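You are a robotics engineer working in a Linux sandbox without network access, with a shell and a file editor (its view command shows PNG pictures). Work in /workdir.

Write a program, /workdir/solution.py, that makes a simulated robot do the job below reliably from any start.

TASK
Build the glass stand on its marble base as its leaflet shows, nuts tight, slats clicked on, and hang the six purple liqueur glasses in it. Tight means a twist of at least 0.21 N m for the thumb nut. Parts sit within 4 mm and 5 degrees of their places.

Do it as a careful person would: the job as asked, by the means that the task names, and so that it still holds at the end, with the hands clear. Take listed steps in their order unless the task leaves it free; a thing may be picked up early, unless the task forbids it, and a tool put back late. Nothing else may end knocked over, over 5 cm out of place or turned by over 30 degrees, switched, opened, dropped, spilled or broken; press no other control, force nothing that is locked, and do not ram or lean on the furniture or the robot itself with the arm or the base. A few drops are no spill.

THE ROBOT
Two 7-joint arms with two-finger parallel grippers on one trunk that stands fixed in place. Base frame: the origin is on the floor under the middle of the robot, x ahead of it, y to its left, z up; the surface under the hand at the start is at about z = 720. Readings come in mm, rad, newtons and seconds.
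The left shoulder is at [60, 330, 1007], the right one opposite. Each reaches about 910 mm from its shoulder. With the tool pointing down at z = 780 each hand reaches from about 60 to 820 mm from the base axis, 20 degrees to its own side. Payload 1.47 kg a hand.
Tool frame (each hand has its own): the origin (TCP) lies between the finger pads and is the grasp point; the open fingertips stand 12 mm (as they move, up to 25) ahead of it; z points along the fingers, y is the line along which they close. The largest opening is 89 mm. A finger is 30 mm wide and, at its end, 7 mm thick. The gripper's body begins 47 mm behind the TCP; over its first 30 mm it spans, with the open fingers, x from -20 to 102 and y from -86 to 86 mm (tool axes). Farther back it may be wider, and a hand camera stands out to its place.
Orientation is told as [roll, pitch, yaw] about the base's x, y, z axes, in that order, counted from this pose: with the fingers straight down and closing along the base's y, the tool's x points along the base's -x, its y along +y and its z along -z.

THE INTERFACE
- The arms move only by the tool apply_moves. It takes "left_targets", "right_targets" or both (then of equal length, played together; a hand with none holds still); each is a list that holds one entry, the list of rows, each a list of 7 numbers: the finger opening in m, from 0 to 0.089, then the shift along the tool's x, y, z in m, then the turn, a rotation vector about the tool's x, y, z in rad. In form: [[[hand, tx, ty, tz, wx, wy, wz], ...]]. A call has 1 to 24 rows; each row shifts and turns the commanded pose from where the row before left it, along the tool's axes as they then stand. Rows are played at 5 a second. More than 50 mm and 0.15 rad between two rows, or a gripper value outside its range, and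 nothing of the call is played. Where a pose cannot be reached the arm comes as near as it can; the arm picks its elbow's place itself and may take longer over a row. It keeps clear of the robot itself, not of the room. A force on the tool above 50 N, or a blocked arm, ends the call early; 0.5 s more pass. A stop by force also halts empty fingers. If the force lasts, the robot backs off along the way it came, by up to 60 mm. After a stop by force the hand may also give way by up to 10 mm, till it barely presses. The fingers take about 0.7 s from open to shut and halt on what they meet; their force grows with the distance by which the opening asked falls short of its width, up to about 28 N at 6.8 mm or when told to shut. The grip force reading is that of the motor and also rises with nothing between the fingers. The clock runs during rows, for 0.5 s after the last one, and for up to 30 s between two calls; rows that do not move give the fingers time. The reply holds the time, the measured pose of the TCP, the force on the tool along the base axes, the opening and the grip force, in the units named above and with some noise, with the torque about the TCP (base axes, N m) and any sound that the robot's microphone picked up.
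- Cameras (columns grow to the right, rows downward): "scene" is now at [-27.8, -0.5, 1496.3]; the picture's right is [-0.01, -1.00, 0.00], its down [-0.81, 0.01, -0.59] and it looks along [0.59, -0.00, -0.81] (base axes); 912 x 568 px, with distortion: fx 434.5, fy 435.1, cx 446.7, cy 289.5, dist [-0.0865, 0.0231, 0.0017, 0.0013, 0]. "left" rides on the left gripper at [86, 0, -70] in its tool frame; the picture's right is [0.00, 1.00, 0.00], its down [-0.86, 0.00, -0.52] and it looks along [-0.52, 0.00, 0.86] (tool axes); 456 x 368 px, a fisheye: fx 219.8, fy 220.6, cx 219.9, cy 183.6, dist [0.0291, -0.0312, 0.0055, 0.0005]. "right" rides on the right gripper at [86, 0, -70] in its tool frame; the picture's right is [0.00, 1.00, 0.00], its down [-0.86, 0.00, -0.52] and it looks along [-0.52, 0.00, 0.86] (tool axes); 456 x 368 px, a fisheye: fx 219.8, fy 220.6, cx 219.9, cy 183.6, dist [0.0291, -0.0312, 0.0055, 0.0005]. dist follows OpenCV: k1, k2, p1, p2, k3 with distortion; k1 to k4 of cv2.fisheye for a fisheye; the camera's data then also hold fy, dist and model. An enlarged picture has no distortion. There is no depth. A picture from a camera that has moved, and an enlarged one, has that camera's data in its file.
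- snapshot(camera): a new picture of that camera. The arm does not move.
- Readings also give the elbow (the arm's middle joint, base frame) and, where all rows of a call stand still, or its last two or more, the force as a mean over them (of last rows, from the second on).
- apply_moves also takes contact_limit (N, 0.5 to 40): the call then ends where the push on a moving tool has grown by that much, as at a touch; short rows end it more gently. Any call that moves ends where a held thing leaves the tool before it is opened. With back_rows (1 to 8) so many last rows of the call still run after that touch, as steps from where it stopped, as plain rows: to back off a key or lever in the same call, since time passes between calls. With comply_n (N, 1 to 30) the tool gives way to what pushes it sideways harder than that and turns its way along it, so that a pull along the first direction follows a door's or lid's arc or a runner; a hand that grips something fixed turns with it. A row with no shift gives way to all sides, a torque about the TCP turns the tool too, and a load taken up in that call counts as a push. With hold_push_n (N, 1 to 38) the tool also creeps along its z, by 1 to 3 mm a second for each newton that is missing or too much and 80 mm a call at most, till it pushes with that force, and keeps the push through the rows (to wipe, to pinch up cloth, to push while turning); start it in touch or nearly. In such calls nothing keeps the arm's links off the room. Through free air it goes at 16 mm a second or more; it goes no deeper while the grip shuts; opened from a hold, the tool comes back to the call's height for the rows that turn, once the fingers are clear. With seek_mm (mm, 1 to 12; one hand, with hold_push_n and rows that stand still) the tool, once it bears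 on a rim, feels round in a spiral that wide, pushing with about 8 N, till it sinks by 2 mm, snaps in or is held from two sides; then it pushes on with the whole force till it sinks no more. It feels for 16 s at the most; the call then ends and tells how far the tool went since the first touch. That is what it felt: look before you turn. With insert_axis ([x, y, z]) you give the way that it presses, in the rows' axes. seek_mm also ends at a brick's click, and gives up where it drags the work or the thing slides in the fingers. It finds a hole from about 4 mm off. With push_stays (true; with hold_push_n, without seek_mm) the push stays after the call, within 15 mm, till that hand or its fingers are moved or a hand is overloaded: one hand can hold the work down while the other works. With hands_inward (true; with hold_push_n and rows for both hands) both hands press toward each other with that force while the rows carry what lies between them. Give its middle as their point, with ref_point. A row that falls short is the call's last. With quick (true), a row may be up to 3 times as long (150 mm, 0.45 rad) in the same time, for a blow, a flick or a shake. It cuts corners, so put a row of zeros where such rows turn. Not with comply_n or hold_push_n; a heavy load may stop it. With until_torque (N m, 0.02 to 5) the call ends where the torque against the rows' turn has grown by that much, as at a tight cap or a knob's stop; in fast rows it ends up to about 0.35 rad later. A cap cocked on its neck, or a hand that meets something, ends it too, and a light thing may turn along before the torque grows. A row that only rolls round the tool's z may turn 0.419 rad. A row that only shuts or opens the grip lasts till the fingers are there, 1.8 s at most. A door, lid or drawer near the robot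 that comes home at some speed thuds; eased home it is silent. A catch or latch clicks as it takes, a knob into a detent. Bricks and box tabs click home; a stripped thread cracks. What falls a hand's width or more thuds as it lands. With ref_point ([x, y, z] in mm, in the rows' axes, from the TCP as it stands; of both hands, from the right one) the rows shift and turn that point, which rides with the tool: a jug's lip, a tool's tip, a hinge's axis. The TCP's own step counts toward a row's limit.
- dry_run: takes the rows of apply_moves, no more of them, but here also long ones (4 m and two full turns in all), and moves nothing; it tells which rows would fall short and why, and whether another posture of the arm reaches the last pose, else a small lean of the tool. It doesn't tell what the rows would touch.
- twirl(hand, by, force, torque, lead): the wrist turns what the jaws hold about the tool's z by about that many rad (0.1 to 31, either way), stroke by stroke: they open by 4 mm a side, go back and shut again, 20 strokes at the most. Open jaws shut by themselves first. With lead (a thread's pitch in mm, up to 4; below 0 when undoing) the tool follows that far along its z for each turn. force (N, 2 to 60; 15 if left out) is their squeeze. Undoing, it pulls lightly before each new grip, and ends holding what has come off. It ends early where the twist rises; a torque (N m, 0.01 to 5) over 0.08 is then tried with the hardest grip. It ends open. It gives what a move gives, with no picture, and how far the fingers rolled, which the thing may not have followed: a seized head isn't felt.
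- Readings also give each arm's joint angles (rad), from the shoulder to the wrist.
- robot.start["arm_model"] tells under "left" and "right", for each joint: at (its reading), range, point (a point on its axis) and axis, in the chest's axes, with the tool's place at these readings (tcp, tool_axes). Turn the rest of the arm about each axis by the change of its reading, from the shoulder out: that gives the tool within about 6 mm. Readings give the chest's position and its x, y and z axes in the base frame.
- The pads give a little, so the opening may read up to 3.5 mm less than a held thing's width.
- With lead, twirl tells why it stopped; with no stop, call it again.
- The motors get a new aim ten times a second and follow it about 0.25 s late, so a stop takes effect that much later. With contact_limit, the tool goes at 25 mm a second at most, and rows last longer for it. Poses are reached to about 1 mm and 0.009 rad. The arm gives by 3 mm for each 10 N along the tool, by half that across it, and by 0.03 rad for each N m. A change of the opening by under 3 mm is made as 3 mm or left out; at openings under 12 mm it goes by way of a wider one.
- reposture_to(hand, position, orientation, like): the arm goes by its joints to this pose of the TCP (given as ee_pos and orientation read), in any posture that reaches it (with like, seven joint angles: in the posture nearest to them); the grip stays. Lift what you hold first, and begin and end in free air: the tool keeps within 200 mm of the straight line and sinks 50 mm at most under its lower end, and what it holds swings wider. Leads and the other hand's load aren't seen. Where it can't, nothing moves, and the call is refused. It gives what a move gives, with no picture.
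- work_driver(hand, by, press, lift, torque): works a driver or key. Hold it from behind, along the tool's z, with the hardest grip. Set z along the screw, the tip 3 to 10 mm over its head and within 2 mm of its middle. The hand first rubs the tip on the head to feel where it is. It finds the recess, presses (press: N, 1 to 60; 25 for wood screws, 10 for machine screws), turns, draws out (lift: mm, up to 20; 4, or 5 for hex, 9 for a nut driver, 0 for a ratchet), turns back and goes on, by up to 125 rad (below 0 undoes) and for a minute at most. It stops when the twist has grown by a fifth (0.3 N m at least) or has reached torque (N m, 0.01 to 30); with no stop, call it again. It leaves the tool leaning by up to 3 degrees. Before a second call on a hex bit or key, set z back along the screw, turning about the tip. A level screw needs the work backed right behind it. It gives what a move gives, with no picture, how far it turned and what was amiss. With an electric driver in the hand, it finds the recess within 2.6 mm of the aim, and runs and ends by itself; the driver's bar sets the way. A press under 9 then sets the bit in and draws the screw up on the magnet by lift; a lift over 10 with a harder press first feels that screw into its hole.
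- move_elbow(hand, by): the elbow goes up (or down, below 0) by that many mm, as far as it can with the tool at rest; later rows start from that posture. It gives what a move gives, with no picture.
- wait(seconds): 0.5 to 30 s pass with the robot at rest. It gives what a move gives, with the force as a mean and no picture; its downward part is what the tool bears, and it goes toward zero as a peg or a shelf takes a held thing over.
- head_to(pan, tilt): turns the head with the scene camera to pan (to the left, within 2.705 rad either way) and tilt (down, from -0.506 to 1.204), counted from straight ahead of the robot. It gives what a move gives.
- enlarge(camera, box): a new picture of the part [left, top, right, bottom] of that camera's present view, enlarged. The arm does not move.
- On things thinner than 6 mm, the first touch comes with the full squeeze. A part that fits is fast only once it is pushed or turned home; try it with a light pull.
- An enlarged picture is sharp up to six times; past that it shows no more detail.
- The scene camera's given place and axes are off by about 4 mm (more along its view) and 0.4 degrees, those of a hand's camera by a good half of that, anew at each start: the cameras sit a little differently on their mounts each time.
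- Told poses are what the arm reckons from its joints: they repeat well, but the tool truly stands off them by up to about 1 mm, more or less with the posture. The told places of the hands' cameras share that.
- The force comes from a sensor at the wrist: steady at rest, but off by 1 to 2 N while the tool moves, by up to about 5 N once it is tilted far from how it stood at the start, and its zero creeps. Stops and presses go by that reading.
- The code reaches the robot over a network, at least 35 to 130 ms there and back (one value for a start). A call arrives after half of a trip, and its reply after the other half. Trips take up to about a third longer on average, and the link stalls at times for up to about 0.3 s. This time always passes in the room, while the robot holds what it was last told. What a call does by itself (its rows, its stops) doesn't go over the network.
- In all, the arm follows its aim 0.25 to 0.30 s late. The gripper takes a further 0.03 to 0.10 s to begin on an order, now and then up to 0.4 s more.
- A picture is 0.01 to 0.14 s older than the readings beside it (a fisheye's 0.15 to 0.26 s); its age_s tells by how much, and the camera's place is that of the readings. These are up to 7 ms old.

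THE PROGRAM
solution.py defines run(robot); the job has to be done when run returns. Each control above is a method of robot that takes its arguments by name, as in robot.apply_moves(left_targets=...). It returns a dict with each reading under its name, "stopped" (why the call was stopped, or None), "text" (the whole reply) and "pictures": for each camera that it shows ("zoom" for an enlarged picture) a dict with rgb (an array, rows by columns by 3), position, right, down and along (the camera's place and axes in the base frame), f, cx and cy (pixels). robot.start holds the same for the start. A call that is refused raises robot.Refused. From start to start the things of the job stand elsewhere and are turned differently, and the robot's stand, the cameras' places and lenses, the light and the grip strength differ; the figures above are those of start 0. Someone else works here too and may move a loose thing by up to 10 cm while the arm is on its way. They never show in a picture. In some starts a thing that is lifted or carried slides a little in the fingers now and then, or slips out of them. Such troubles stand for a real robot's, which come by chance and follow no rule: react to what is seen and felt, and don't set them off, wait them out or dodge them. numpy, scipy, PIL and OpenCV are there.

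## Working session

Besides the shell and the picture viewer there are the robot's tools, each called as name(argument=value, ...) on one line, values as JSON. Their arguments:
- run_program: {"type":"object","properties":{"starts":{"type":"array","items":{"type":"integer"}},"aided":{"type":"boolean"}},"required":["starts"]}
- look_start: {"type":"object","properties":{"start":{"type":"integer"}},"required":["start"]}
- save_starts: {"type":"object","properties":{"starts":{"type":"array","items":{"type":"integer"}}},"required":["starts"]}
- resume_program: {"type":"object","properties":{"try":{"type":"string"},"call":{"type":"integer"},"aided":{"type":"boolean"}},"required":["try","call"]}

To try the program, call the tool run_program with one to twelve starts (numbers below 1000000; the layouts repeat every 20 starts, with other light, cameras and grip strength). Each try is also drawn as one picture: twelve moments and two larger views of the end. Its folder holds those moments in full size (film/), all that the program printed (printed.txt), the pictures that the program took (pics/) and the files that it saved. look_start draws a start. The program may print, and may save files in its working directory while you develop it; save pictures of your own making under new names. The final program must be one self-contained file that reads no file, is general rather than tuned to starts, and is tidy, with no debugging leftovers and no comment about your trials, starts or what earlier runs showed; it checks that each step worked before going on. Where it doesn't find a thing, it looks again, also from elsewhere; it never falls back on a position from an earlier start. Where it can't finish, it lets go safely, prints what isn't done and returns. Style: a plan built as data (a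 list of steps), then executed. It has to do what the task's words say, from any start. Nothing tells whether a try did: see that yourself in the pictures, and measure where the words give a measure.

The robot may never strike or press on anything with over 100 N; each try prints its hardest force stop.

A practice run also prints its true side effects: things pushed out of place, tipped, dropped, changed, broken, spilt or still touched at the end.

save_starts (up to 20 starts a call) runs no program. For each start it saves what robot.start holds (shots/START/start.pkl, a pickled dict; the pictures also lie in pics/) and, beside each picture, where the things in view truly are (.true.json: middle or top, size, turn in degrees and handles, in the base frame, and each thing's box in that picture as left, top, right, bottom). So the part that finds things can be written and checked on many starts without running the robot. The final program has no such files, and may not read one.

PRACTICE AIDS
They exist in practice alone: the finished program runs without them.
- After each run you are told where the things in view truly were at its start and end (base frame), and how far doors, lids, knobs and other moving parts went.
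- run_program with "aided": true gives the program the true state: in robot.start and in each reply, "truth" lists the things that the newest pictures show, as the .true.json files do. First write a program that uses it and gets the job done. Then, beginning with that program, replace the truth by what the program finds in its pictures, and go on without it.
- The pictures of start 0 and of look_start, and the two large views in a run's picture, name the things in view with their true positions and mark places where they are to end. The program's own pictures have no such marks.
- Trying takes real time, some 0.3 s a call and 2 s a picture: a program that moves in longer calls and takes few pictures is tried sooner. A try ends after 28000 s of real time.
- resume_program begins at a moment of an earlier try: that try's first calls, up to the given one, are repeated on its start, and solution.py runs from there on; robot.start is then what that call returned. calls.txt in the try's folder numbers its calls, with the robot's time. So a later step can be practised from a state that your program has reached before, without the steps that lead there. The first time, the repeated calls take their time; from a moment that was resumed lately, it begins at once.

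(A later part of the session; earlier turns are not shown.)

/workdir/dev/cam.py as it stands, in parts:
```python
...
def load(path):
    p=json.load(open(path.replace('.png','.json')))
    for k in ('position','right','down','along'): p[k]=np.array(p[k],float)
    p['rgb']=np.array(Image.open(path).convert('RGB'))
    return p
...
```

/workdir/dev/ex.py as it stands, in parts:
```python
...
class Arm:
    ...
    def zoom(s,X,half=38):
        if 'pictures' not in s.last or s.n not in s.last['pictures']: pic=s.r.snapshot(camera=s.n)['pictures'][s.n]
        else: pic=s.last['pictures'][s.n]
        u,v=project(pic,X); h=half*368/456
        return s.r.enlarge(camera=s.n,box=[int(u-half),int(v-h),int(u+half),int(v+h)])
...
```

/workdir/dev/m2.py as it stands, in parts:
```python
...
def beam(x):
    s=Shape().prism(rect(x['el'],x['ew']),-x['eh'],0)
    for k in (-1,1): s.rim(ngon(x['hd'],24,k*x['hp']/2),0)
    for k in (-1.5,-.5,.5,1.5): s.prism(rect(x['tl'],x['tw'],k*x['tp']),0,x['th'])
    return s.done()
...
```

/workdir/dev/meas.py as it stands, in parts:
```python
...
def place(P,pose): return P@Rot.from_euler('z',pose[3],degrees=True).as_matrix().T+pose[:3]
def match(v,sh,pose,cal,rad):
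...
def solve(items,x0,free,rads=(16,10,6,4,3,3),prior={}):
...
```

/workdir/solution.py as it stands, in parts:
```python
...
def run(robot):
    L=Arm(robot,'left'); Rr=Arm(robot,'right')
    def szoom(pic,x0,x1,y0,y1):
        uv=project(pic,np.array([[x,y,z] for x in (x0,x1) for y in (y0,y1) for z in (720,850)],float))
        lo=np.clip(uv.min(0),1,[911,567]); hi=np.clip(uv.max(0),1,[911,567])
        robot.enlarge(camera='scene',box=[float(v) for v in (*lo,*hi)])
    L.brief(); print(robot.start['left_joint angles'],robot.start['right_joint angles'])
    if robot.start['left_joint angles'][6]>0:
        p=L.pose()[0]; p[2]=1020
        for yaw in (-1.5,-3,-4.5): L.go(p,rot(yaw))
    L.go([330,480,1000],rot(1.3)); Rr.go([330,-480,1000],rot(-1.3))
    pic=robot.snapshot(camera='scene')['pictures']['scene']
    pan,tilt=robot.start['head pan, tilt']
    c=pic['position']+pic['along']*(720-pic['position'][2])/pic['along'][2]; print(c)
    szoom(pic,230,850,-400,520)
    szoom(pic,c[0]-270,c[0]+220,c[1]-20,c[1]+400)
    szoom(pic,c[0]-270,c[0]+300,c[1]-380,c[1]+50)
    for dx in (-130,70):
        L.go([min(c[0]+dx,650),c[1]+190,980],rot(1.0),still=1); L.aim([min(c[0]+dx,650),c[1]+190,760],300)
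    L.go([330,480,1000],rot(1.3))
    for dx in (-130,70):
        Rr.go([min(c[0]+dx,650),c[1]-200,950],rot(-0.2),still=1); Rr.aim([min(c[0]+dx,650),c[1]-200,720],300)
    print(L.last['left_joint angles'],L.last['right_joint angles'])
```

View /workdir/view/a.png

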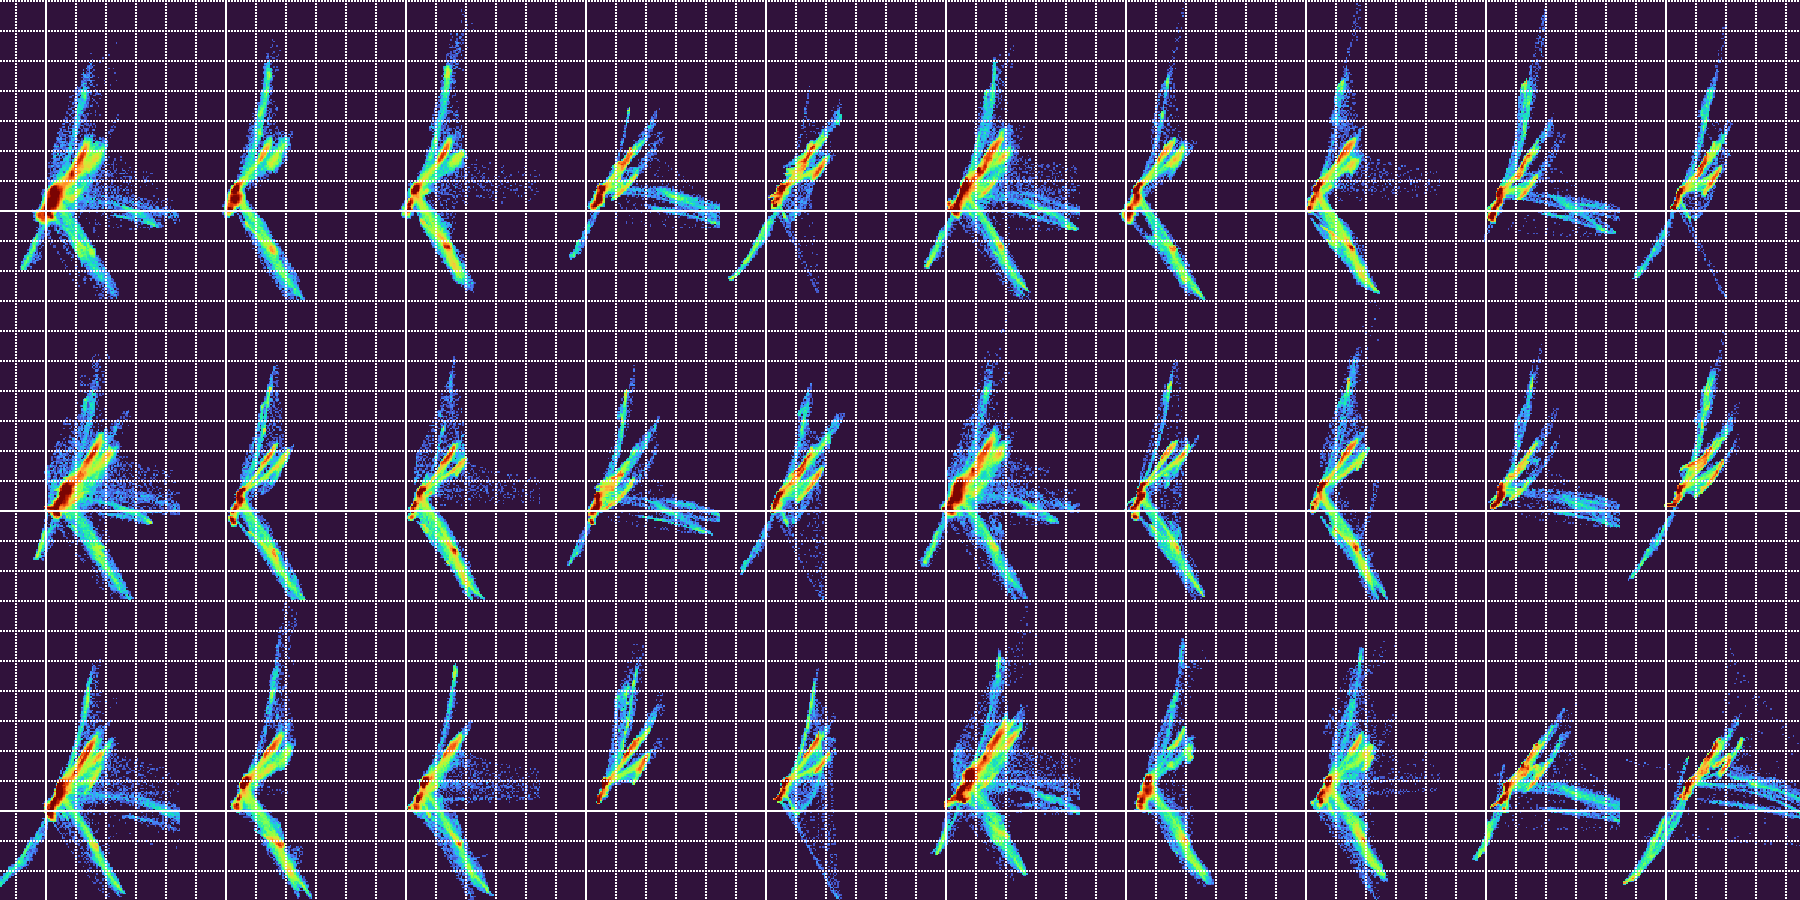

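```bash
mkdir -p /workdir/src; cd /workdir/src; cat > a_geometry.py <<'EOF'
"""Builds the glass stand on its marble base and hangs the six liqueur glasses in it.

Lengths are in mm and angles in rad. A pose is a 4 x 4 matrix in the robot's base frame. A part's own frame
has its origin in the middle of its underside; the stand's frame lies on the table, with x along the beam.
"""
from dataclasses import dataclass, field
from functools import cached_property

import cv2
import numpy as np
from scipy.ndimage import gaussian_filter1d, maximum_filter
from scipy.spatial.transform import Rotation

# The kit, and where the leaflet puts its parts in the stand's frame.
TABLE = 720.0
SLAB_SIZE, SLAB_TOP, SOCKET_TOP = (281.0, 140.0), 20.0, 40.0
POST_X, POST_LENGTH, STUD_LENGTH = 118.0, 112.0, 31.0
BEAM_HEIGHT, TENON_HEIGHT, TENON_X = 18.0, 14.0, (78.0, 26.0, -26.0, -78.0)
NUT_HEIGHT, THREAD_PITCH = 16.0, 1.25
SLAT_LENGTH, SLAT_PLATE, SLAT_HEIGHT = 136.0, 7.0, 21.0
GLASS_HEIGHT, GLASS_X, GLASS_Y = 110.0, (52.0, 0.0, -52.0), 48.0
POST_TOP = SLAB_TOP + POST_LENGTH
STUD_TOP = POST_TOP + STUD_LENGTH
BEAM_TOP = POST_TOP + BEAM_HEIGHT


class Trouble(Exception):
    """A step did not work out."""


# ---------------------------------------------------------------------------------------------- poses

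def frame(x=0.0, y=0.0, z=0.0, yaw=0.0):
    c, s = np.cos(yaw), np.sin(yaw)
    return np.array([[c, -s, 0, x], [s, c, 0, y], [0, 0, 1, z], [0, 0, 0, 1.0]])


def pose_of(axes, position):
    pose = np.eye(4)
    pose[:3, :3], pose[:3, 3] = axes, position
    return pose


def turn(vector):
    return Rotation.from_rotvec(vector).as_matrix()


def turn_between(a, b):
    """The rotation vector, in base axes, that takes pose a's axes to pose b's."""
    return Rotation.from_matrix(b[:3, :3] @ a[:3, :3].T).as_rotvec()


def inverse(pose):
    return np.linalg.inv(pose)


def carry(pose, points):
    return np.asarray(points, float) @ pose[:3, :3].T + pose[:3, 3]


def nudged(pose, step, pivot=(0, 0, 0)):
    """The pose shifted by step[:3] and turned by step[3:], in base axes, about its own point `pivot`."""
    point, spin = carry(pose, pivot), turn(step[3:6])
    return pose_of(spin @ pose[:3, :3], point + spin @ (pose[:3, 3] - point) + step[:3])


def shifted(pose, x=0.0, y=0.0, z=0.0):
    return frame(x, y, z) @ pose


def heading(pose):
    """The yaw of a part or of a tool, read from its y axis."""
    return np.arctan2(-pose[0, 1], pose[1, 1])


def lean(pose):
    return np.arccos(min(1.0, abs(pose[2, 2])))


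def wrap(angle, period=2 * np.pi):
    return (angle + period / 2) % period - period / 2


def apart(a, b):
    return np.linalg.norm(a[:2, 3] - b[:2, 3])


def ramp(value, zero, one):
    return np.clip((value - zero) / (one - zero), 0, 1)


# --------------------------------------------------------------------------------------------- shapes

def rectangle(length, width, x=0.0, y=0.0):
    return np.array([[1, -1], [1, 1], [-1, 1], [-1, -1]]) * [length / 2, width / 2] + [x, y]


def circle(diameter, x=0.0, corners=24):
    angles = np.arange(corners) * 2 * np.pi / corners
    return np.c_[np.cos(angles), np.sin(angles)] * diameter / 2 + [x, 0]


def rounded(length, width, radius):
    arcs = circle(2 * radius, corners=16)[np.arange(17) % 16]
    middles = rectangle(length - 2 * radius, width - 2 * radius)[[1, 2, 3, 0]]
    return np.vstack([middle + arcs[4 * i:4 * i + 5] for i, middle in enumerate(middles)])


class Shape:
    """A body as points along its edges, to match with pictures, and as convex solids, which hide things.

    Each point has the normals of the two faces that meet there. A soft edge shows only as an outline.
    """

    def __init__(self):
        self.points, self.tangents, self.faces = np.zeros((0, 3)), np.zeros((0, 3)), np.zeros((0, 2, 3))
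        self.soft, self.solids = np.zeros(0, bool), []

    def edge(self, a, b, faces, soft=False):
        a, b = np.array(a, float), np.array(b, float)
        length = np.linalg.norm(b - a)
        count = max(1, int(length))
        self.points = np.r_[self.points, a + np.outer((np.arange(count) + 0.5) / count, b - a)]
        self.tangents = np.r_[self.tangents, [(b - a) / length] * count]
        self.faces = np.r_[self.faces, [faces] * count]
        self.soft = np.r_[self.soft, [soft] * count]

    def prism(self, outline, low, high, top_outline=None, soft=(), hidden=()):
        """Adds an upright prism or frustum; `soft` and `hidden` name its "top", "side" or "bottom" edges."""
        under = np.c_[outline, np.full(len(outline), low)]
        over = np.c_[outline if top_outline is None else top_outline, np.full(len(outline), high)]
        normals = np.cross(np.roll(under, -1, 0) - under, over - under)
        normals /= np.linalg.norm(normals, axis=1, keepdims=True)
        for i in range(len(outline)):
            edges = {"top": (over[i - 1], over[i], [[0, 0, 1], normals[i - 1]]),
                     "side": (under[i], over[i], [normals[i], normals[i - 1]]),
                     "bottom": (under[i - 1], under[i], [[0, 0, -1], normals[i - 1]])}
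            for name, edge in edges.items():
                if name not in hidden:
                    self.edge(*edge, soft=name in soft)
        self.solids.append((np.r_[normals, [[0, 0, 1], [0, 0, -1]]], np.r_[(normals * under).sum(1), high, -low]))
        return self

    def hole(self, outline, z):
        for a, b in zip(outline, np.roll(outline, -1, 0)):
            self.edge([*a, z], [*b, z], [[0, 0, 1], [0, 0, 1]])
        return self

    def solids_at(self, pose, margin=0.0):
        turned = [(normals @ pose[:3, :3].T, offsets) for normals, offsets in self.solids]
        return [(normals, offsets + normals @ pose[:3, 3] + margin) for normals, offsets in turned]

    @cached_property
    def cloud(self):
        """The edge points thinned to one in each 4 mm cube, for clearance checks."""
        return self.points[np.unique(np.round(self.points / 4), axis=0, return_index=True)[1]]

    @cached_property
    def middle(self):
        return (self.points.min(0) + self.points.max(0)) / 2


def add_socket(shape, x):
    return shape.prism(rectangle(31.6, 31.6, x), SLAB_TOP, SOCKET_TOP).hole(rectangle(25.4, 25.4, x), SOCKET_TOP)


def base_shape():
    shape = Shape().prism(rectangle(*SLAB_SIZE), 2, SLAB_TOP, hidden=("bottom", "side"))
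    return add_socket(add_socket(shape, POST_X), -POST_X)


def add_stud(shape, low, high):
    shape.prism(circle(7.8), low, high - 1.5, soft=("side",), hidden=("top",))
    return shape.prism(circle(7.8), high - 1.5, high, circle(5.8), hidden=("side", "bottom"))


def post_shape():
    return add_stud(Shape().prism(rectangle(23.0, 23.0), 0, POST_LENGTH), POST_LENGTH, POST_LENGTH + STUD_LENGTH)


def beam_shape():
    shape = Shape().prism(rectangle(266.0, 23.7), 0, BEAM_HEIGHT)
    for x in TENON_X:
        shape.prism(rectangle(16.6, 7.4, x), BEAM_HEIGHT, BEAM_HEIGHT + TENON_HEIGHT)
    return shape.hole(circle(9.55, POST_X), BEAM_HEIGHT).hole(circle(9.55, -POST_X), BEAM_HEIGHT)


def nut_shape():
    return Shape().prism(circle(29.1, corners=12), 6, NUT_HEIGHT, soft=("side",)).hole(circle(8.6), NUT_HEIGHT)


def slat_shape():
    shape = Shape().prism(rounded(38.0, SLAT_LENGTH, 8.8), 0, SLAT_PLATE, soft=("side",))
    return shape.prism(rectangle(38.0, 23.7), SLAT_PLATE, SLAT_HEIGHT).hole(rectangle(18.9, 8.9), SLAT_HEIGHT)


def glass_shape():
    shape = Shape().prism(circle(36.0, corners=48), 108, GLASS_HEIGHT, soft=("top", "side", "bottom"))
    profile = [(0, 27), (10, 30.5), (22, 32), (35, 30), (46, 22), (55, 8), (62, 5), (100, 5)]
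    for (low, under), (high, over) in zip(profile, profile[1:]):
        shape.prism(circle(under), low, high, circle(over), soft=("side", "bottom"),
                    hidden=("top", "bottom") if low else ("top",))
    return shape


def at_heights(outline, *heights):
    return np.array([[x, y, z] for z in heights for x, y in outline], float)


def lattice(xs, ys):
    return [(x, y) for x in xs for y in ys]


@dataclass(eq=False)
class Kind:
    """A kind of part: its shape, how it is spotted and how it is held."""
    name: str
    count: int
    shape: Shape
    period: float          # the yaw after which it looks the same
    yaws: int              # so many yaws are tried within that period
    probes: list           # (colour, weight, points); a negative weight means "not this colour"
    width: float = 0.0     # between the fingers
    tips: float = 0.0      # the height of the fingertips on it

    @property
    def height(self):
        return self.shape.points[:, 2].max()


BASE = Kind("base", 1, base_shape(), np.pi, 90, [
    ("brass", 1, at_heights(np.r_[rectangle(28, 28, POST_X), rectangle(28, 28, -POST_X)], 38)),
    ("marble", 1, at_heights(lattice((-130, -65, 0, 65, 130), (-60, -30, 30, 60)), 20)),
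    ("marble", -0.5, at_heights(lattice((-100, -30, 30, 100), (-82, 82)), 20))])
POST = Kind("post", 2, post_shape(), np.pi / 2, 1, [
    ("walnut", 1, at_heights(circle(17, corners=4), 10, 35, 60, 85, 108)),
    ("brass", 1, at_heights([(0, 0)], 120, 126, 132, 138)),
    ("walnut", -0.3, at_heights(circle(44, corners=8), 112))], width=23.5, tips=85)
BEAM = Kind("beam", 1, beam_shape(), np.pi, 120, [
    ("walnut", 1, at_heights(lattice(np.linspace(-128, 128, 9), (-7, 7)), 18)),
    ("walnut", -0.5, at_heights(lattice((-125, -60, 0, 60, 125), (-22, 22)), 10)),
    ("walnut", -0.3, at_heights(lattice((-142, 142), (0,)), 10))], width=24, tips=4)
NUT = Kind("nut", 2, nut_shape(), np.pi / 6, 1, [
    ("brass", 1, at_heights(circle(21, corners=10), 16)),
    ("brass", -0.7, at_heights(circle(42, corners=10), 12))], width=28, tips=6)
SLAT = Kind("slat", 4, slat_shape(), np.pi, 36, [
    ("beech", 1, at_heights(lattice((-13, 13), (-60, -42, -24, 24, 42, 60)), 7)),
    ("beech", -0.5, at_heights(lattice((-27, 27), (-55, -30, 30, 55)), 4)),
    ("beech", -0.3, at_heights(lattice((-8, 8), (-76, 76)), 4)),
    ("dark", 0.5, at_heights(lattice((-5, 0, 5), (0,)), 21))], width=24, tips=8)
GLASS = Kind("glass", 6, glass_shape(), np.pi / 12, 1, [
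    ("purple", 1, at_heights(circle(29, corners=12), 109)),
    ("purple", 0.7, at_heights(circle(16, corners=4), 15, 35)),
    ("purple", -0.5, at_heights(circle(44, corners=12), 109))], width=36, tips=101)
PARTS = (POST, BEAM, NUT, SLAT, GLASS)


def fingertip(opening):
    """How far the fingertips stand ahead of the TCP at this opening."""
    return float(np.interp(opening, (0, 12, 24, 36, 50, 70, 89), (24, 24.9, 24.8, 24.2, 22.8, 18.5, 12)))


def hand_boxes(opening):
    """The gripper as boxes (low corner, high corner) in the tool frame; each reaches back to the wrist."""
    tip, half = fingertip(opening), opening / 2
    knuckle = np.interp(opening, (0, 24, 44, 89), (52, 63, 72, 87))
    boxes = [((-32, -54, -250), (32, 54, -46)), ((-40, -54, -250), (40, 54, -80)),
             ((-62, -25, -250), (0, 25, -83)), ((0, -16, -250), (105, 16, -64))]
    for low, high, depth, wide in ((half, half + 7, tip, 15), (half, half + 13, tip - 10, 15),
                                   (half, half + 20, tip - 38, 19), (half, half + 34, tip - 50, 19),
                                   (half, knuckle, tip - 60, 9)):
        boxes += [((-wide, low, -250), (wide, high, depth)), ((-wide, -high, -250), (wide, -low, depth))]
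    return np.array(boxes, float)


def box_solid(pose, low, high):
    normals = np.r_[pose[:3, :3].T, -pose[:3, :3].T]
    return normals, np.r_[high, -np.asarray(low)] + normals @ pose[:3, 3]


def behind(points, eye, solids):
    """Which points have one of the convex solids between themselves and the eye."""
    hidden, rays = np.zeros(len(points), bool), eye - points
    for normals, offsets in solids:
        rate = rays @ normals.T
        cross = (offsets - points @ normals.T) / np.where(np.abs(rate) < 1e-9, 1e-9, rate)
        hidden |= np.where(rate < 0, cross, 0).max(1) < np.where(rate < 0, 1, cross).min(1)
    return hidden


EOF
cat > b_vision.py <<'EOF'
# --------------------------------------------------------------------------------------------- vision

def chroma(rgb):
    """Redness and yellowness of each pixel, whatever its brightness."""
    logs = np.log(cv2.GaussianBlur(rgb.astype(np.float32), (0, 0), 0.9) + 4)
    return np.stack([logs[..., 0] - logs[..., 1], logs[..., 1] - logs[..., 2]], -1)


def camera_pose(picture):
    left, _, right = np.linalg.svd(np.array([picture["right"], picture["down"], picture["along"]], float).T)
    return pose_of(left @ right, picture["position"])


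class Camera:
    """One camera: its lens, the colour it gives the table, and the error of its told place."""

    def __init__(self, robot, name):
        self.robot, self.name, self.lens = robot, name, robot.start["pictures"][name]
        self.correction = np.eye(4)
        self.size = np.array(self.lens["rgb"].shape[1::-1])
        table = at_heights(lattice(range(300, 700, 6), range(-400, 400, 6)), TABLE)
        u, v = np.clip(self.pixels(camera_pose(self.lens), table), 0, self.size - 1).astype(int).T
        colours = chroma(self.lens["rgb"])[v, u][self.lens["rgb"][v, u, 1] > 70]
        self.tint = np.array([0.09, 0.15])
        for radius in (0.12, 0.08, 0.05, 0.05):
            near = colours[np.linalg.norm(colours - self.tint, axis=1) < radius]
            self.tint = np.median(near, axis=0) if len(near) else self.tint

    def pixels(self, told, points):
        """About where the points lie in the camera's whole picture; good enough for aiming."""
        local = carry(inverse(told), points)
        radius = np.hypot(local[:, 0], local[:, 1]) + 1e-9
        angle = np.minimum(np.arctan2(radius, local[:, 2]), 1.4)
        spread = angle if self.lens["model"] == "fisheye" else np.tan(angle)
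        return local[:, :2] * (spread / radius)[:, None] * self.lens["f"] + [self.lens["cx"], self.lens["cy"]]

    def enlarge(self, told, points, blockers=()):
        """An enlarged view that takes in the points."""
        pixels = self.pixels(told, points)
        middle = (pixels.min(0) + pixels.max(0)) / 2
        half = np.clip(np.ptp(pixels, axis=0) / 2, 32, self.size / 2 - 2)
        middle = np.clip(middle, half + 1, self.size - half - 1)
        box = [float(value) for value in np.r_[middle - half, middle + half]]
        return View(self.robot.enlarge(camera=self.name, box=box)["pictures"]["zoom"], self, blockers)


class View:
    """An enlarged picture, with the solids known to block parts of it."""

    def __init__(self, picture, camera, blockers=()):
        self.rgb, self.camera, self.blockers = picture["rgb"], camera, list(blockers)
        self.told, self.focal = camera_pose(picture), picture["f"]
        self.centre = np.array([picture["cx"], picture["cy"]])
        self.size = np.array(self.rgb.shape[1::-1])

    @property
    def pose(self):
        return self.told @ self.camera.correction

    def project(self, points, pose=None):
        pose = self.pose if pose is None else pose
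        local = (points - pose[:3, 3]) @ pose[:3, :3]
        return local[..., :2] / np.maximum(local[..., 2:], 1.0) * self.focal + self.centre

    def shows(self, points, border=4):
        pixels = self.project(points)
        inside = ((pixels > border) & (pixels < self.size - border)).all(-1)
        return inside & ~behind(points, self.pose[:3, 3], self.blockers)

    def scale(self, point):
        """Pixels to a millimetre at this point."""
        return self.focal / max(1.0, (point - self.pose[:3, 3]) @ self.pose[:3, 2])

    @cached_property
    def lab(self):
        return cv2.cvtColor(self.rgb.astype(np.float32) / 255, cv2.COLOR_RGB2Lab)

    @cached_property
    def colours(self):
        """For each material, how much each pixel looks like it, from 0 to 1."""
        red, yellow = np.moveaxis(chroma(self.rgb) - self.camera.tint.astype(np.float32), -1, 0)
        hue, strength = np.degrees(np.arctan2(red, yellow)), np.hypot(red, yellow)
        light = cv2.GaussianBlur(self.lab[..., 0], (0, 0), 0.9)
        pale = (strength < 0.15) & (light > 30)
        shade = light / (np.median(light[pale]) if pale.mean() > 0.02 else 65.0)
        around = cv2.dilate(light, np.ones((25, 25), np.uint8))
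        return {
            "brass": ramp(yellow, 0.12, 0.28) * ramp(hue, 27, 20) * ramp(hue, -30, -20),
            "beech": ramp(strength, 0.07, 0.15) * ramp(hue, 12, 20) * ramp(hue, 58, 48) * ramp(shade, 0.55, 0.75),
            "walnut": ramp(red, 0.03, 0.1) * ramp(hue, 24, 34) * ramp(hue, 110, 95) * ramp(shade, 0.95, 0.78),
            "purple": ramp(yellow, -0.13, -0.23) * ramp(red, -0.02, 0.05) * ramp(hue, 115, 130),
            "marble": ramp(yellow, -0.04, -0.09) * ramp(strength, 0.3, 0.22) * ramp(shade, 0.5, 0.7),
            "table": ramp(strength, 0.12, 0.08) * ramp(shade, 0.3, 0.45),
            "dark": ramp(light / (around + 1), 0.7, 0.45)}

    def colour_at(self, colour, points):
        """The likeness to that material at points given as a 2D array of places; NaN outside the picture."""
        pixels = self.project(points).astype(np.float32)
        return cv2.remap(self.colours[colour].astype(np.float32), pixels[..., 0], pixels[..., 1],
                         cv2.INTER_LINEAR, borderMode=cv2.BORDER_CONSTANT, borderValue=np.nan)


def spot(view, kind, middle, radius, floor=TABLE, cell=2.5):
    """Poses within `radius` of `middle` at which the colours suit an upright part, best first."""
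    pad = int(max(np.linalg.norm(points[:, :2], axis=1).max() for _, _, points in kind.probes) / cell) + 2
    half = int(radius / cell)
    steps = np.arange(-half - pad, half + pad + 1) * cell
    xs, ys = np.meshgrid(middle[0] + steps, middle[1] + steps, indexing="ij")
    layers = {(colour, z): np.nan_to_num(view.colour_at(colour, np.stack([xs, ys, 0 * xs + floor + z], -1)), nan=0.45)
              for colour, _, points in kind.probes for z in set(points[:, 2])}
    span = 2 * half + 1
    best, best_yaw = np.full((span, span), -1.0), np.zeros((span, span))
    for yaw in np.arange(kind.yaws) * kind.period / kind.yaws:
        score = np.zeros((span, span), np.float32)
        for colour, weight, points in kind.probes:
            cells = np.round(carry(frame(yaw=yaw), points)[:, :2] / cell).astype(int) + pad
            for (i, j), z in zip(cells, points[:, 2]):
                score += layers[colour, z][i:i + span, j:j + span] * (weight / len(points))
        best_yaw[score > best] = yaw
        best = np.maximum(best, score)
    best = cv2.GaussianBlur(best, (0, 0), 0.7) / sum(weight for _, weight, _ in kind.probes if weight > 0)
    peaks = np.argwhere((best == maximum_filter(best, 7)) & (best > 0.45))
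    peaks = sorted(peaks, key=lambda peak: -best[tuple(peak)])[:2 * kind.count + 3]
    return [frame(xs[i + pad, j + pad], ys[i + pad, j + pad], floor, best_yaw[i, j]) for i, j in peaks]


def match_edges(view, shape, pose, eye, reach):
    """For the shape's visible edge points: the point, the normal in the picture, the edge found, its strength."""
    local_eye = carry(inverse(pose), eye[:3, 3])
    facing = np.einsum("ijk,ik->ij", shape.faces, local_eye - shape.points) > 0
    chosen = np.flatnonzero(np.where(shape.soft, facing[:, 0] ^ facing[:, 1], facing.any(1)))
    chosen = chosen[view.shows(carry(pose, shape.points[chosen]), 6)]
    chosen = chosen[::1 + len(chosen) // 700]
    chosen = chosen[~behind(shape.points[chosen], local_eye, shape.solids_at(np.eye(4), -0.3))]
    points = shape.points[chosen]
    pixels = view.project(carry(pose, points), eye)
    along = view.project(carry(pose, points + shape.tangents[chosen]), eye) - pixels
    length = np.linalg.norm(along, axis=1)
    keep = length > 0.3 * view.scale(carry(pose, shape.middle))
    points, pixels, along = points[keep], pixels[keep], along[keep] / length[keep, None]
    normals = along[:, ::-1] * [1, -1]
    if not len(points):
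        return points, normals, pixels, np.zeros(0)
    offsets = np.arange(-int(reach) - 3.0, int(reach) + 4.0)
    profile = 0
    for side in (-2.0, 0.0, 2.0):
        grid = (pixels[:, None] + normals[:, None] * offsets[:, None] + side * along[:, None]).astype(np.float32)
        profile = profile + cv2.remap(view.lab, grid[..., 0], grid[..., 1], cv2.INTER_LINEAR,
                                      borderMode=cv2.BORDER_REPLICATE) / 3
    slope = np.sqrt((gaussian_filter1d(profile, 1.0, axis=1, order=1) ** 2 * [1, 3, 3]).sum(2))
    peak = (slope >= np.roll(slope, 1, 1)) & (slope >= np.roll(slope, -1, 1)) & (np.abs(offsets) <= reach)
    merit = np.sqrt(slope) * peak * np.exp(-0.5 * (offsets / reach) ** 2)
    rows, best = np.arange(len(points)), np.clip(merit.argmax(1), 1, len(offsets) - 2)
    before, at, after = slope[rows, best - 1], slope[rows, best], slope[rows, best + 1]
    offset = offsets[best] + np.clip(0.5 * (before - after) / np.minimum(before - 2 * at + after, -1e-6), -0.5, 0.5)
    return points, normals, pixels + normals * offset[:, None], ramp(at, 0.4, 1.6) * (merit.max(1) > 0)


@dataclass
class Fit:
    pose: np.ndarray
    quality: float       # the share of the visible edge points that lie on an edge of the picture
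    points: int


def fit(shape, pose, views, freedom, search=3.0, camera_freedom=None):
    """Moves the shape till its edges lie on those in the views.

    `freedom` is the spread expected of its shift and turn, in base axes; `search` is how far, in mm, edges are
    first looked for. With `camera_freedom`, the correction of the views' camera is fitted too.
    """
    spread = np.r_[freedom, np.zeros(6) if camera_freedom is None else camera_freedom].astype(float)
    free = np.flatnonzero(spread)
    scales = [view.scale(carry(pose, shape.middle)) for view in views]
    least = [max(2.0, 0.4 * scale) for scale in scales]

    def unpack(values):
        step = np.zeros(12)
        step[free] = values * spread[free]
        return nudged(pose, step[:6], shape.middle), nudged(np.eye(4), step[6:])

    def misses(values, matches):
        moved, change = unpack(values)
        return np.concatenate([((view.project(carry(moved, points), view.pose @ change) - found) * normals).sum(1)
                               for view, (points, normals, found, _) in zip(views, matches)])

    values = np.zeros(len(free))
    for share in (1.0, 0.7, 0.45, 0.25, 0.12, 0.0):
        moved, change = unpack(values)
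        reaches = [max(low, share * search * scale) for low, scale in zip(least, scales)]
        matches = [match_edges(view, shape, moved, view.pose @ change, reach) for view, reach in zip(views, reaches)]
        strength = np.concatenate([match[3] for match in matches])
        reach = np.concatenate([np.full(len(match[3]), reach) for match, reach in zip(matches, reaches)])
        if len(strength) < 12:
            return Fit(pose, 0.0, 0)
        miss = misses(values, matches)
        slopes = np.array([misses(values + 0.01 * unit, matches) - miss for unit in np.eye(len(free))]).T / 0.01
        step = np.zeros(len(free))
        for _ in range(4):
            weight = strength / (1 + ((miss + slopes @ step) / (0.4 * reach)) ** 2) / (1.0 + reach) ** 2
            step = np.linalg.solve(slopes.T @ (slopes * weight[:, None]) + np.eye(len(free)),
                                   -slopes.T @ (weight * miss) - values)
        values = values + step
    moved, change = unpack(values)
    if camera_freedom is not None:
        views[0].camera.correction = views[0].camera.correction @ change
    quality = (strength * ramp(np.abs(miss + slopes @ step), 0.75 * reach, 0.4 * reach)).mean()
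    return Fit(moved, float(quality), len(strength))


def best_fit(shape, guesses, views, freedom, search=3.0):
    return max((fit(shape, guess, views, freedom, search) for guess in guesses), key=lambda result: result.quality)


def yaw_guesses(kind, pose):
    """The pose at several yaws, for parts whose colours do not tell how they are turned."""
    count = {POST: 6, NUT: 3}.get(kind, 1)
    return [pose @ frame(yaw=kind.period * i / count) for i in range(count)]


def upright(kind, shift, rise=0.0):
    """The freedom of a part that stands on something level."""
    return (shift, shift, rise, 0, 0, 0 if kind is GLASS else 0.15)


EOF
cat > ../dev/build.sh <<'EOF'
#!/bin/bash
# build.sh [dev-hook-file]  -> /workdir/solution.py ; always also dev/core.py
cd /workdir; cat src/*.py > dev/core.py
if [ -n "$1" ]; then cat dev/core.py dev/hooks.py $1 > solution.py; else cp dev/core.py solution.py; fi
EOF
chmod +x ../dev/build.sh; cd ../dev; cat ../src/*.py > core.py; cat > off.py <<'EOF'
import glob,pickle,time,sys
from core import *
from cam import load
from PIL import Image
class FakeRobot:
    def __init__(s,d):
        s.start={'pictures':{c:load(f'{d}/000_{c}.png') for c in ('scene','left','right')}}
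def draw(im,view,shape,pose,col=(0,255,0)):
    pts=match_edges(view,shape,pose,view.pose,3)[0]
    for u in view.project(carry(pose,pts)): cv2.circle(im,tuple(np.round(u*16).astype(int)),8,col,-1,cv2.LINE_AA,4)
def label(im,view,pose,t,col=(255,255,0)):
    u=view.project(pose[:3,3]); cv2.putText(im,t,tuple(int(a) for a in u),0,0.4,col,1,cv2.LINE_AA)
def sheet(ims,cols,out='/workdir/view/a.png',scale=1):
    h=max(i.shape[0] for i in ims); w=max(i.shape[1] for i in ims); W=np.zeros((h*((len(ims)+cols-1)//cols),w*cols,3),np.uint8)
    for k,i in enumerate(ims): W[(k//cols)*h:(k//cols)*h+i.shape[0],(k%cols)*w:(k%cols)*w+i.shape[1]]=i
    if scale!=1: W=cv2.resize(W,None,fx=scale,fy=scale,interpolation=cv2.INTER_AREA)
    Image.fromarray(W).save(out)
EOF
cat > t1.py <<'EOF'
from off import *
np.set_printoptions(precision=2,suppress=True,linewidth=170)
ims=[]
for s in range(20):
    rb=FakeRobot(f'../data/{s}'); C={n:Camera(rb,n) for n in ('scene','left','right')}
    f=sorted(glob.glob(f'../data/{s}/*zoom.png'))
    v=View(load(f[0]),C['scene']); t=time.time()
    b=best_fit(BASE.shape,spot(v,BASE,(520,50),300,cell=4),[v],upright(BASE,5),5)
    print(s,'base',b.pose[:2,3],round(wrap(heading(b.pose),np.pi),3),round(b.quality,2),round(time.time()-t,1),[c.tint for c in C.values()])
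    V=[View(load(x),C['scene']) for x in f[1:3]]
    for k in PARTS:
        t=time.time(); out=[]
        for v in V:
            for g in spot(v,k,b.pose[:2,3],420):
                r=best_fit(k.shape,yaw_guesses(k,g),[v],upright(k,4),3); out.append(r)
        out.sort(key=lambda r:-r.quality); keep=[]
        for r in out:
            if all(apart(r.pose,q.pose)>25 for q in keep): keep.append(r)
        print('   ',k.name,np.array([r.quality for r in keep[:k.count]]),'|',np.array([r.quality for r in keep[k.count:k.count+3]]),round(time.time()-t,1))
EOF
python3 t1.py 2>&1 | head -70
```

```text
0 base [564.96  -4.11] 0.051 0.93 0.2 [array([0.07, 0.11], dtype=float32), array([0.08, 0.14], dtype=float32), array([0.11, 0.15], dtype=float32)]
    post [0.88 0.84] | [0.45 0.41 0.29] 0.9
    beam [0.53] | [0.46 0.45 0.42] 0.5
    nut [0.9  0.82] | [0.62 0.53 0.52] 0.2
    slat [0.95 0.93 0.93 0.86] | [0.48 0.48 0.44] 0.3
    glass [0.7  0.7  0.7  0.69 0.68 0.67] | [0.29] 0.2
1 base [387.49  71.65] 0.033 0.96 0.1 [array([0.15, 0.18], dtype=float32), array([0.15, 0.21], dtype=float32), array([0.13, 0.2 ], dtype=float32)]
    post [0.87 0.74] | [0.39 0.36 0.35] 1.1
    beam [0.68] | [0.48 0.47 0.41] 0.5
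    nut [0.97 0.95] | [0.54 0.46] 0.1
    slat [0.82 0.79 0.77 0.76] | [0.39 0.28 0.24] 0.3
    glass [0.86 0.81 0.8  0.77 0.69 0.68] | [0.46 0.21 0.16] 0.2
2 base [420.43  78.35] 0.005 0.98 0.1 [array([0.11, 0.13], dtype=float32), array([0.07, 0.13], dtype=float32), array([0.09, 0.12], dtype=float32)]
    post [0.91 0.89] | [0.45 0.43 0.38] 1.0
    beam [0.94] | [0.53 0.42 0.34] 0.5
    nut [0.98 0.83] | [0.59 0.44] 0.2
    slat [0.94 0.94 0.93 0.8 ] | [0.38 0.33 0.31] 0.3
    glass [0.84 0.83 0.82 0.74 0.73 0.68] | [0.37 0.29] 0.2
3 base [466.51 -37.78] 0.001 0.91 0.1 [array([0.09, 0.11], dtype=float32), array([0.09, 0.13], dtype=float32), array([0.1 , 0.13], dtype=float32)]
    post [0.87 0.81] | [0.49 0.49 0.43] 1.0
    beam [0.72] | [0.63 0.36 0.36] 0.5
    nut [0.88 0.83] | [0.66 0.52 0.48] 0.2
    slat [0.93 0.92 0.91 0.89] | [0.46 0.45 0.42] 0.3
    glass [0.83 0.8  0.79 0.77 0.76 0.7 ] | [0.24] 0.2
4 base [464.23 143.76] -0.023 0.9 0.1 [array([0.08, 0.12], dtype=float32), array([0.08, 0.1 ], dtype=float32), array([0.11, 0.13], dtype=float32)]
    post [0.9  0.86] | [0.63 0.59 0.43] 1.1
    beam [0.95] | [0.69 0.53 0.31] 0.5
    nut [0.99 0.97] | [0.62 0.44] 0.2
    slat [0.94 0.93 0.92 0.89] | [0.39 0.38 0.37] 0.3
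    glass [0.84 0.84 0.82 0.81 0.8  0.76] | [0.33 0.25] 0.2
5 base [516.88 -23.91] -0.096 0.96 0.1 [array([0.09, 0.12], dtype=float32), array([0.12, 0.16], dtype=float32), array([0.07, 0.12], dtype=float32)]
    post [0.9  0.83] | [0.48 0.22 0.21] 0.6
    beam [0.47] | [0.42 0.41 0.27] 0.4
    nut [0.94 0.91] | [0.63 0.48 0.47] 0.2
    slat [0.95 0.94 0.93 0.92] | [0.39 0.39 0.36] 0.3
    glass [0.72 0.71 0.7  0.67 0.67 0.64] | [0.2] 0.2
6 base [486.96  32.48] -0.008 0.97 0.1 [array([0.03, 0.1 ], dtype=float32), array([0.03, 0.11], dtype=float32), array([0.1 , 0.13], dtype=float32)]
    post [0.9  0.86] | [0.62 0.45 0.34] 1.0
    beam [0.49] | [0.45 0.37 0.34] 0.5
    nut [0.94 0.93] | [0.63 0.56 0.51] 0.2
    slat [0.97 0.93 0.91 0.86] | [0.41 0.41 0.36] 0.3
    glass [0.8  0.79 0.77 0.75 0.72 0.71] | [] 0.2
7 base [485.32 -50.82] 0.005 0.88 0.1 [array([0.13, 0.12], dtype=float32), array([0.1 , 0.11], dtype=float32), array([0.09, 0.1 ], dtype=float32)]
    post [0.8  0.77] | [0.36 0.3 ] 0.6
    beam [0.46] | [0.37 0.33 0.31] 0.5
    nut [0.85 0.7 ] | [0.46] 0.1
    slat [0.94 0.8  0.69 0.61] | [0.4  0.38 0.34] 0.3
    glass [0.8  0.8  0.79 0.74 0.72 0.68] | [0.42 0.3 ] 0.2
8 base [453.37  69.95] 0.019 0.98 0.1 [array([0.11, 0.11], dtype=float32), array([0.1 , 0.12], dtype=float32), array([0.05, 0.16], dtype=float32)]
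    post [0.86 0.85] | [0.41 0.4  0.33] 1.1
    beam [0.85] | [0.73 0.66 0.45] 0.5
    nut [0.93 0.88] | [0.63 0.44 0.43] 0.2
    slat [0.99 0.94 0.9  0.85] | [0.44 0.44 0.36] 0.3
    glass [0.83 0.8  0.76 0.76 0.75 0.73] | [0.28] 0.2
9 base [486.59  11.46] 0.004 0.83 0.1 [array([0.12, 0.19], dtype=float32), array([0.1 , 0.18], dtype=float32), array([0.09, 0.19], dtype=float32)]
    post [0.84 0.72] | [0.21 0.11] 0.5
    beam [0.7] | [0.59 0.53 0.48] 0.5
    nut [0.96 0.92] | [0.58 0.48 0.48] 0.2
    slat [0.98 0.97 0.88 0.78] | [0.5  0.45 0.43] 0.3
    glass [0.79 0.77 0.75 0.74 0.74 0.74] | [0.3  0.25 0.2 ] 0.2
10 base [617.79 -23.66] 0.027 0.66 0.1 [array([0.08, 0.14], dtype=float32), array([0.1 , 0.14], dtype=float32), array([0.1 , 0.15], dtype=float32)]
    post [0.86 0.74] | [0.5  0.47 0.44] 0.9
    beam [0.52] | [0.44 0.43 0.36] 0.4
    nut [0.97 0.9 ] | [0.6  0.48 0.43] 0.2
    slat [0.95 0.92 0.66 0.46] | [0.43 0.42 0.38] 0.3
    glass [0.75 0.73 0.73 0.72 0.66 0.59] | [0.28] 0.2
11 base [456.23 130.54] -0.085 0.89 0.1 [array([0.07, 0.13], dtype=float32), array([0.1 , 0.14], dtype=float32), array([0.08, 0.14], dtype=float32)]
    post [0.86 0.81] | [0.49 0.37 0.35] 1.1
    beam [0.48] | [0.37 0.37 0.37] 0.5
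    nut [0.99 0.97] | [0.58 0.44] 0.2
```

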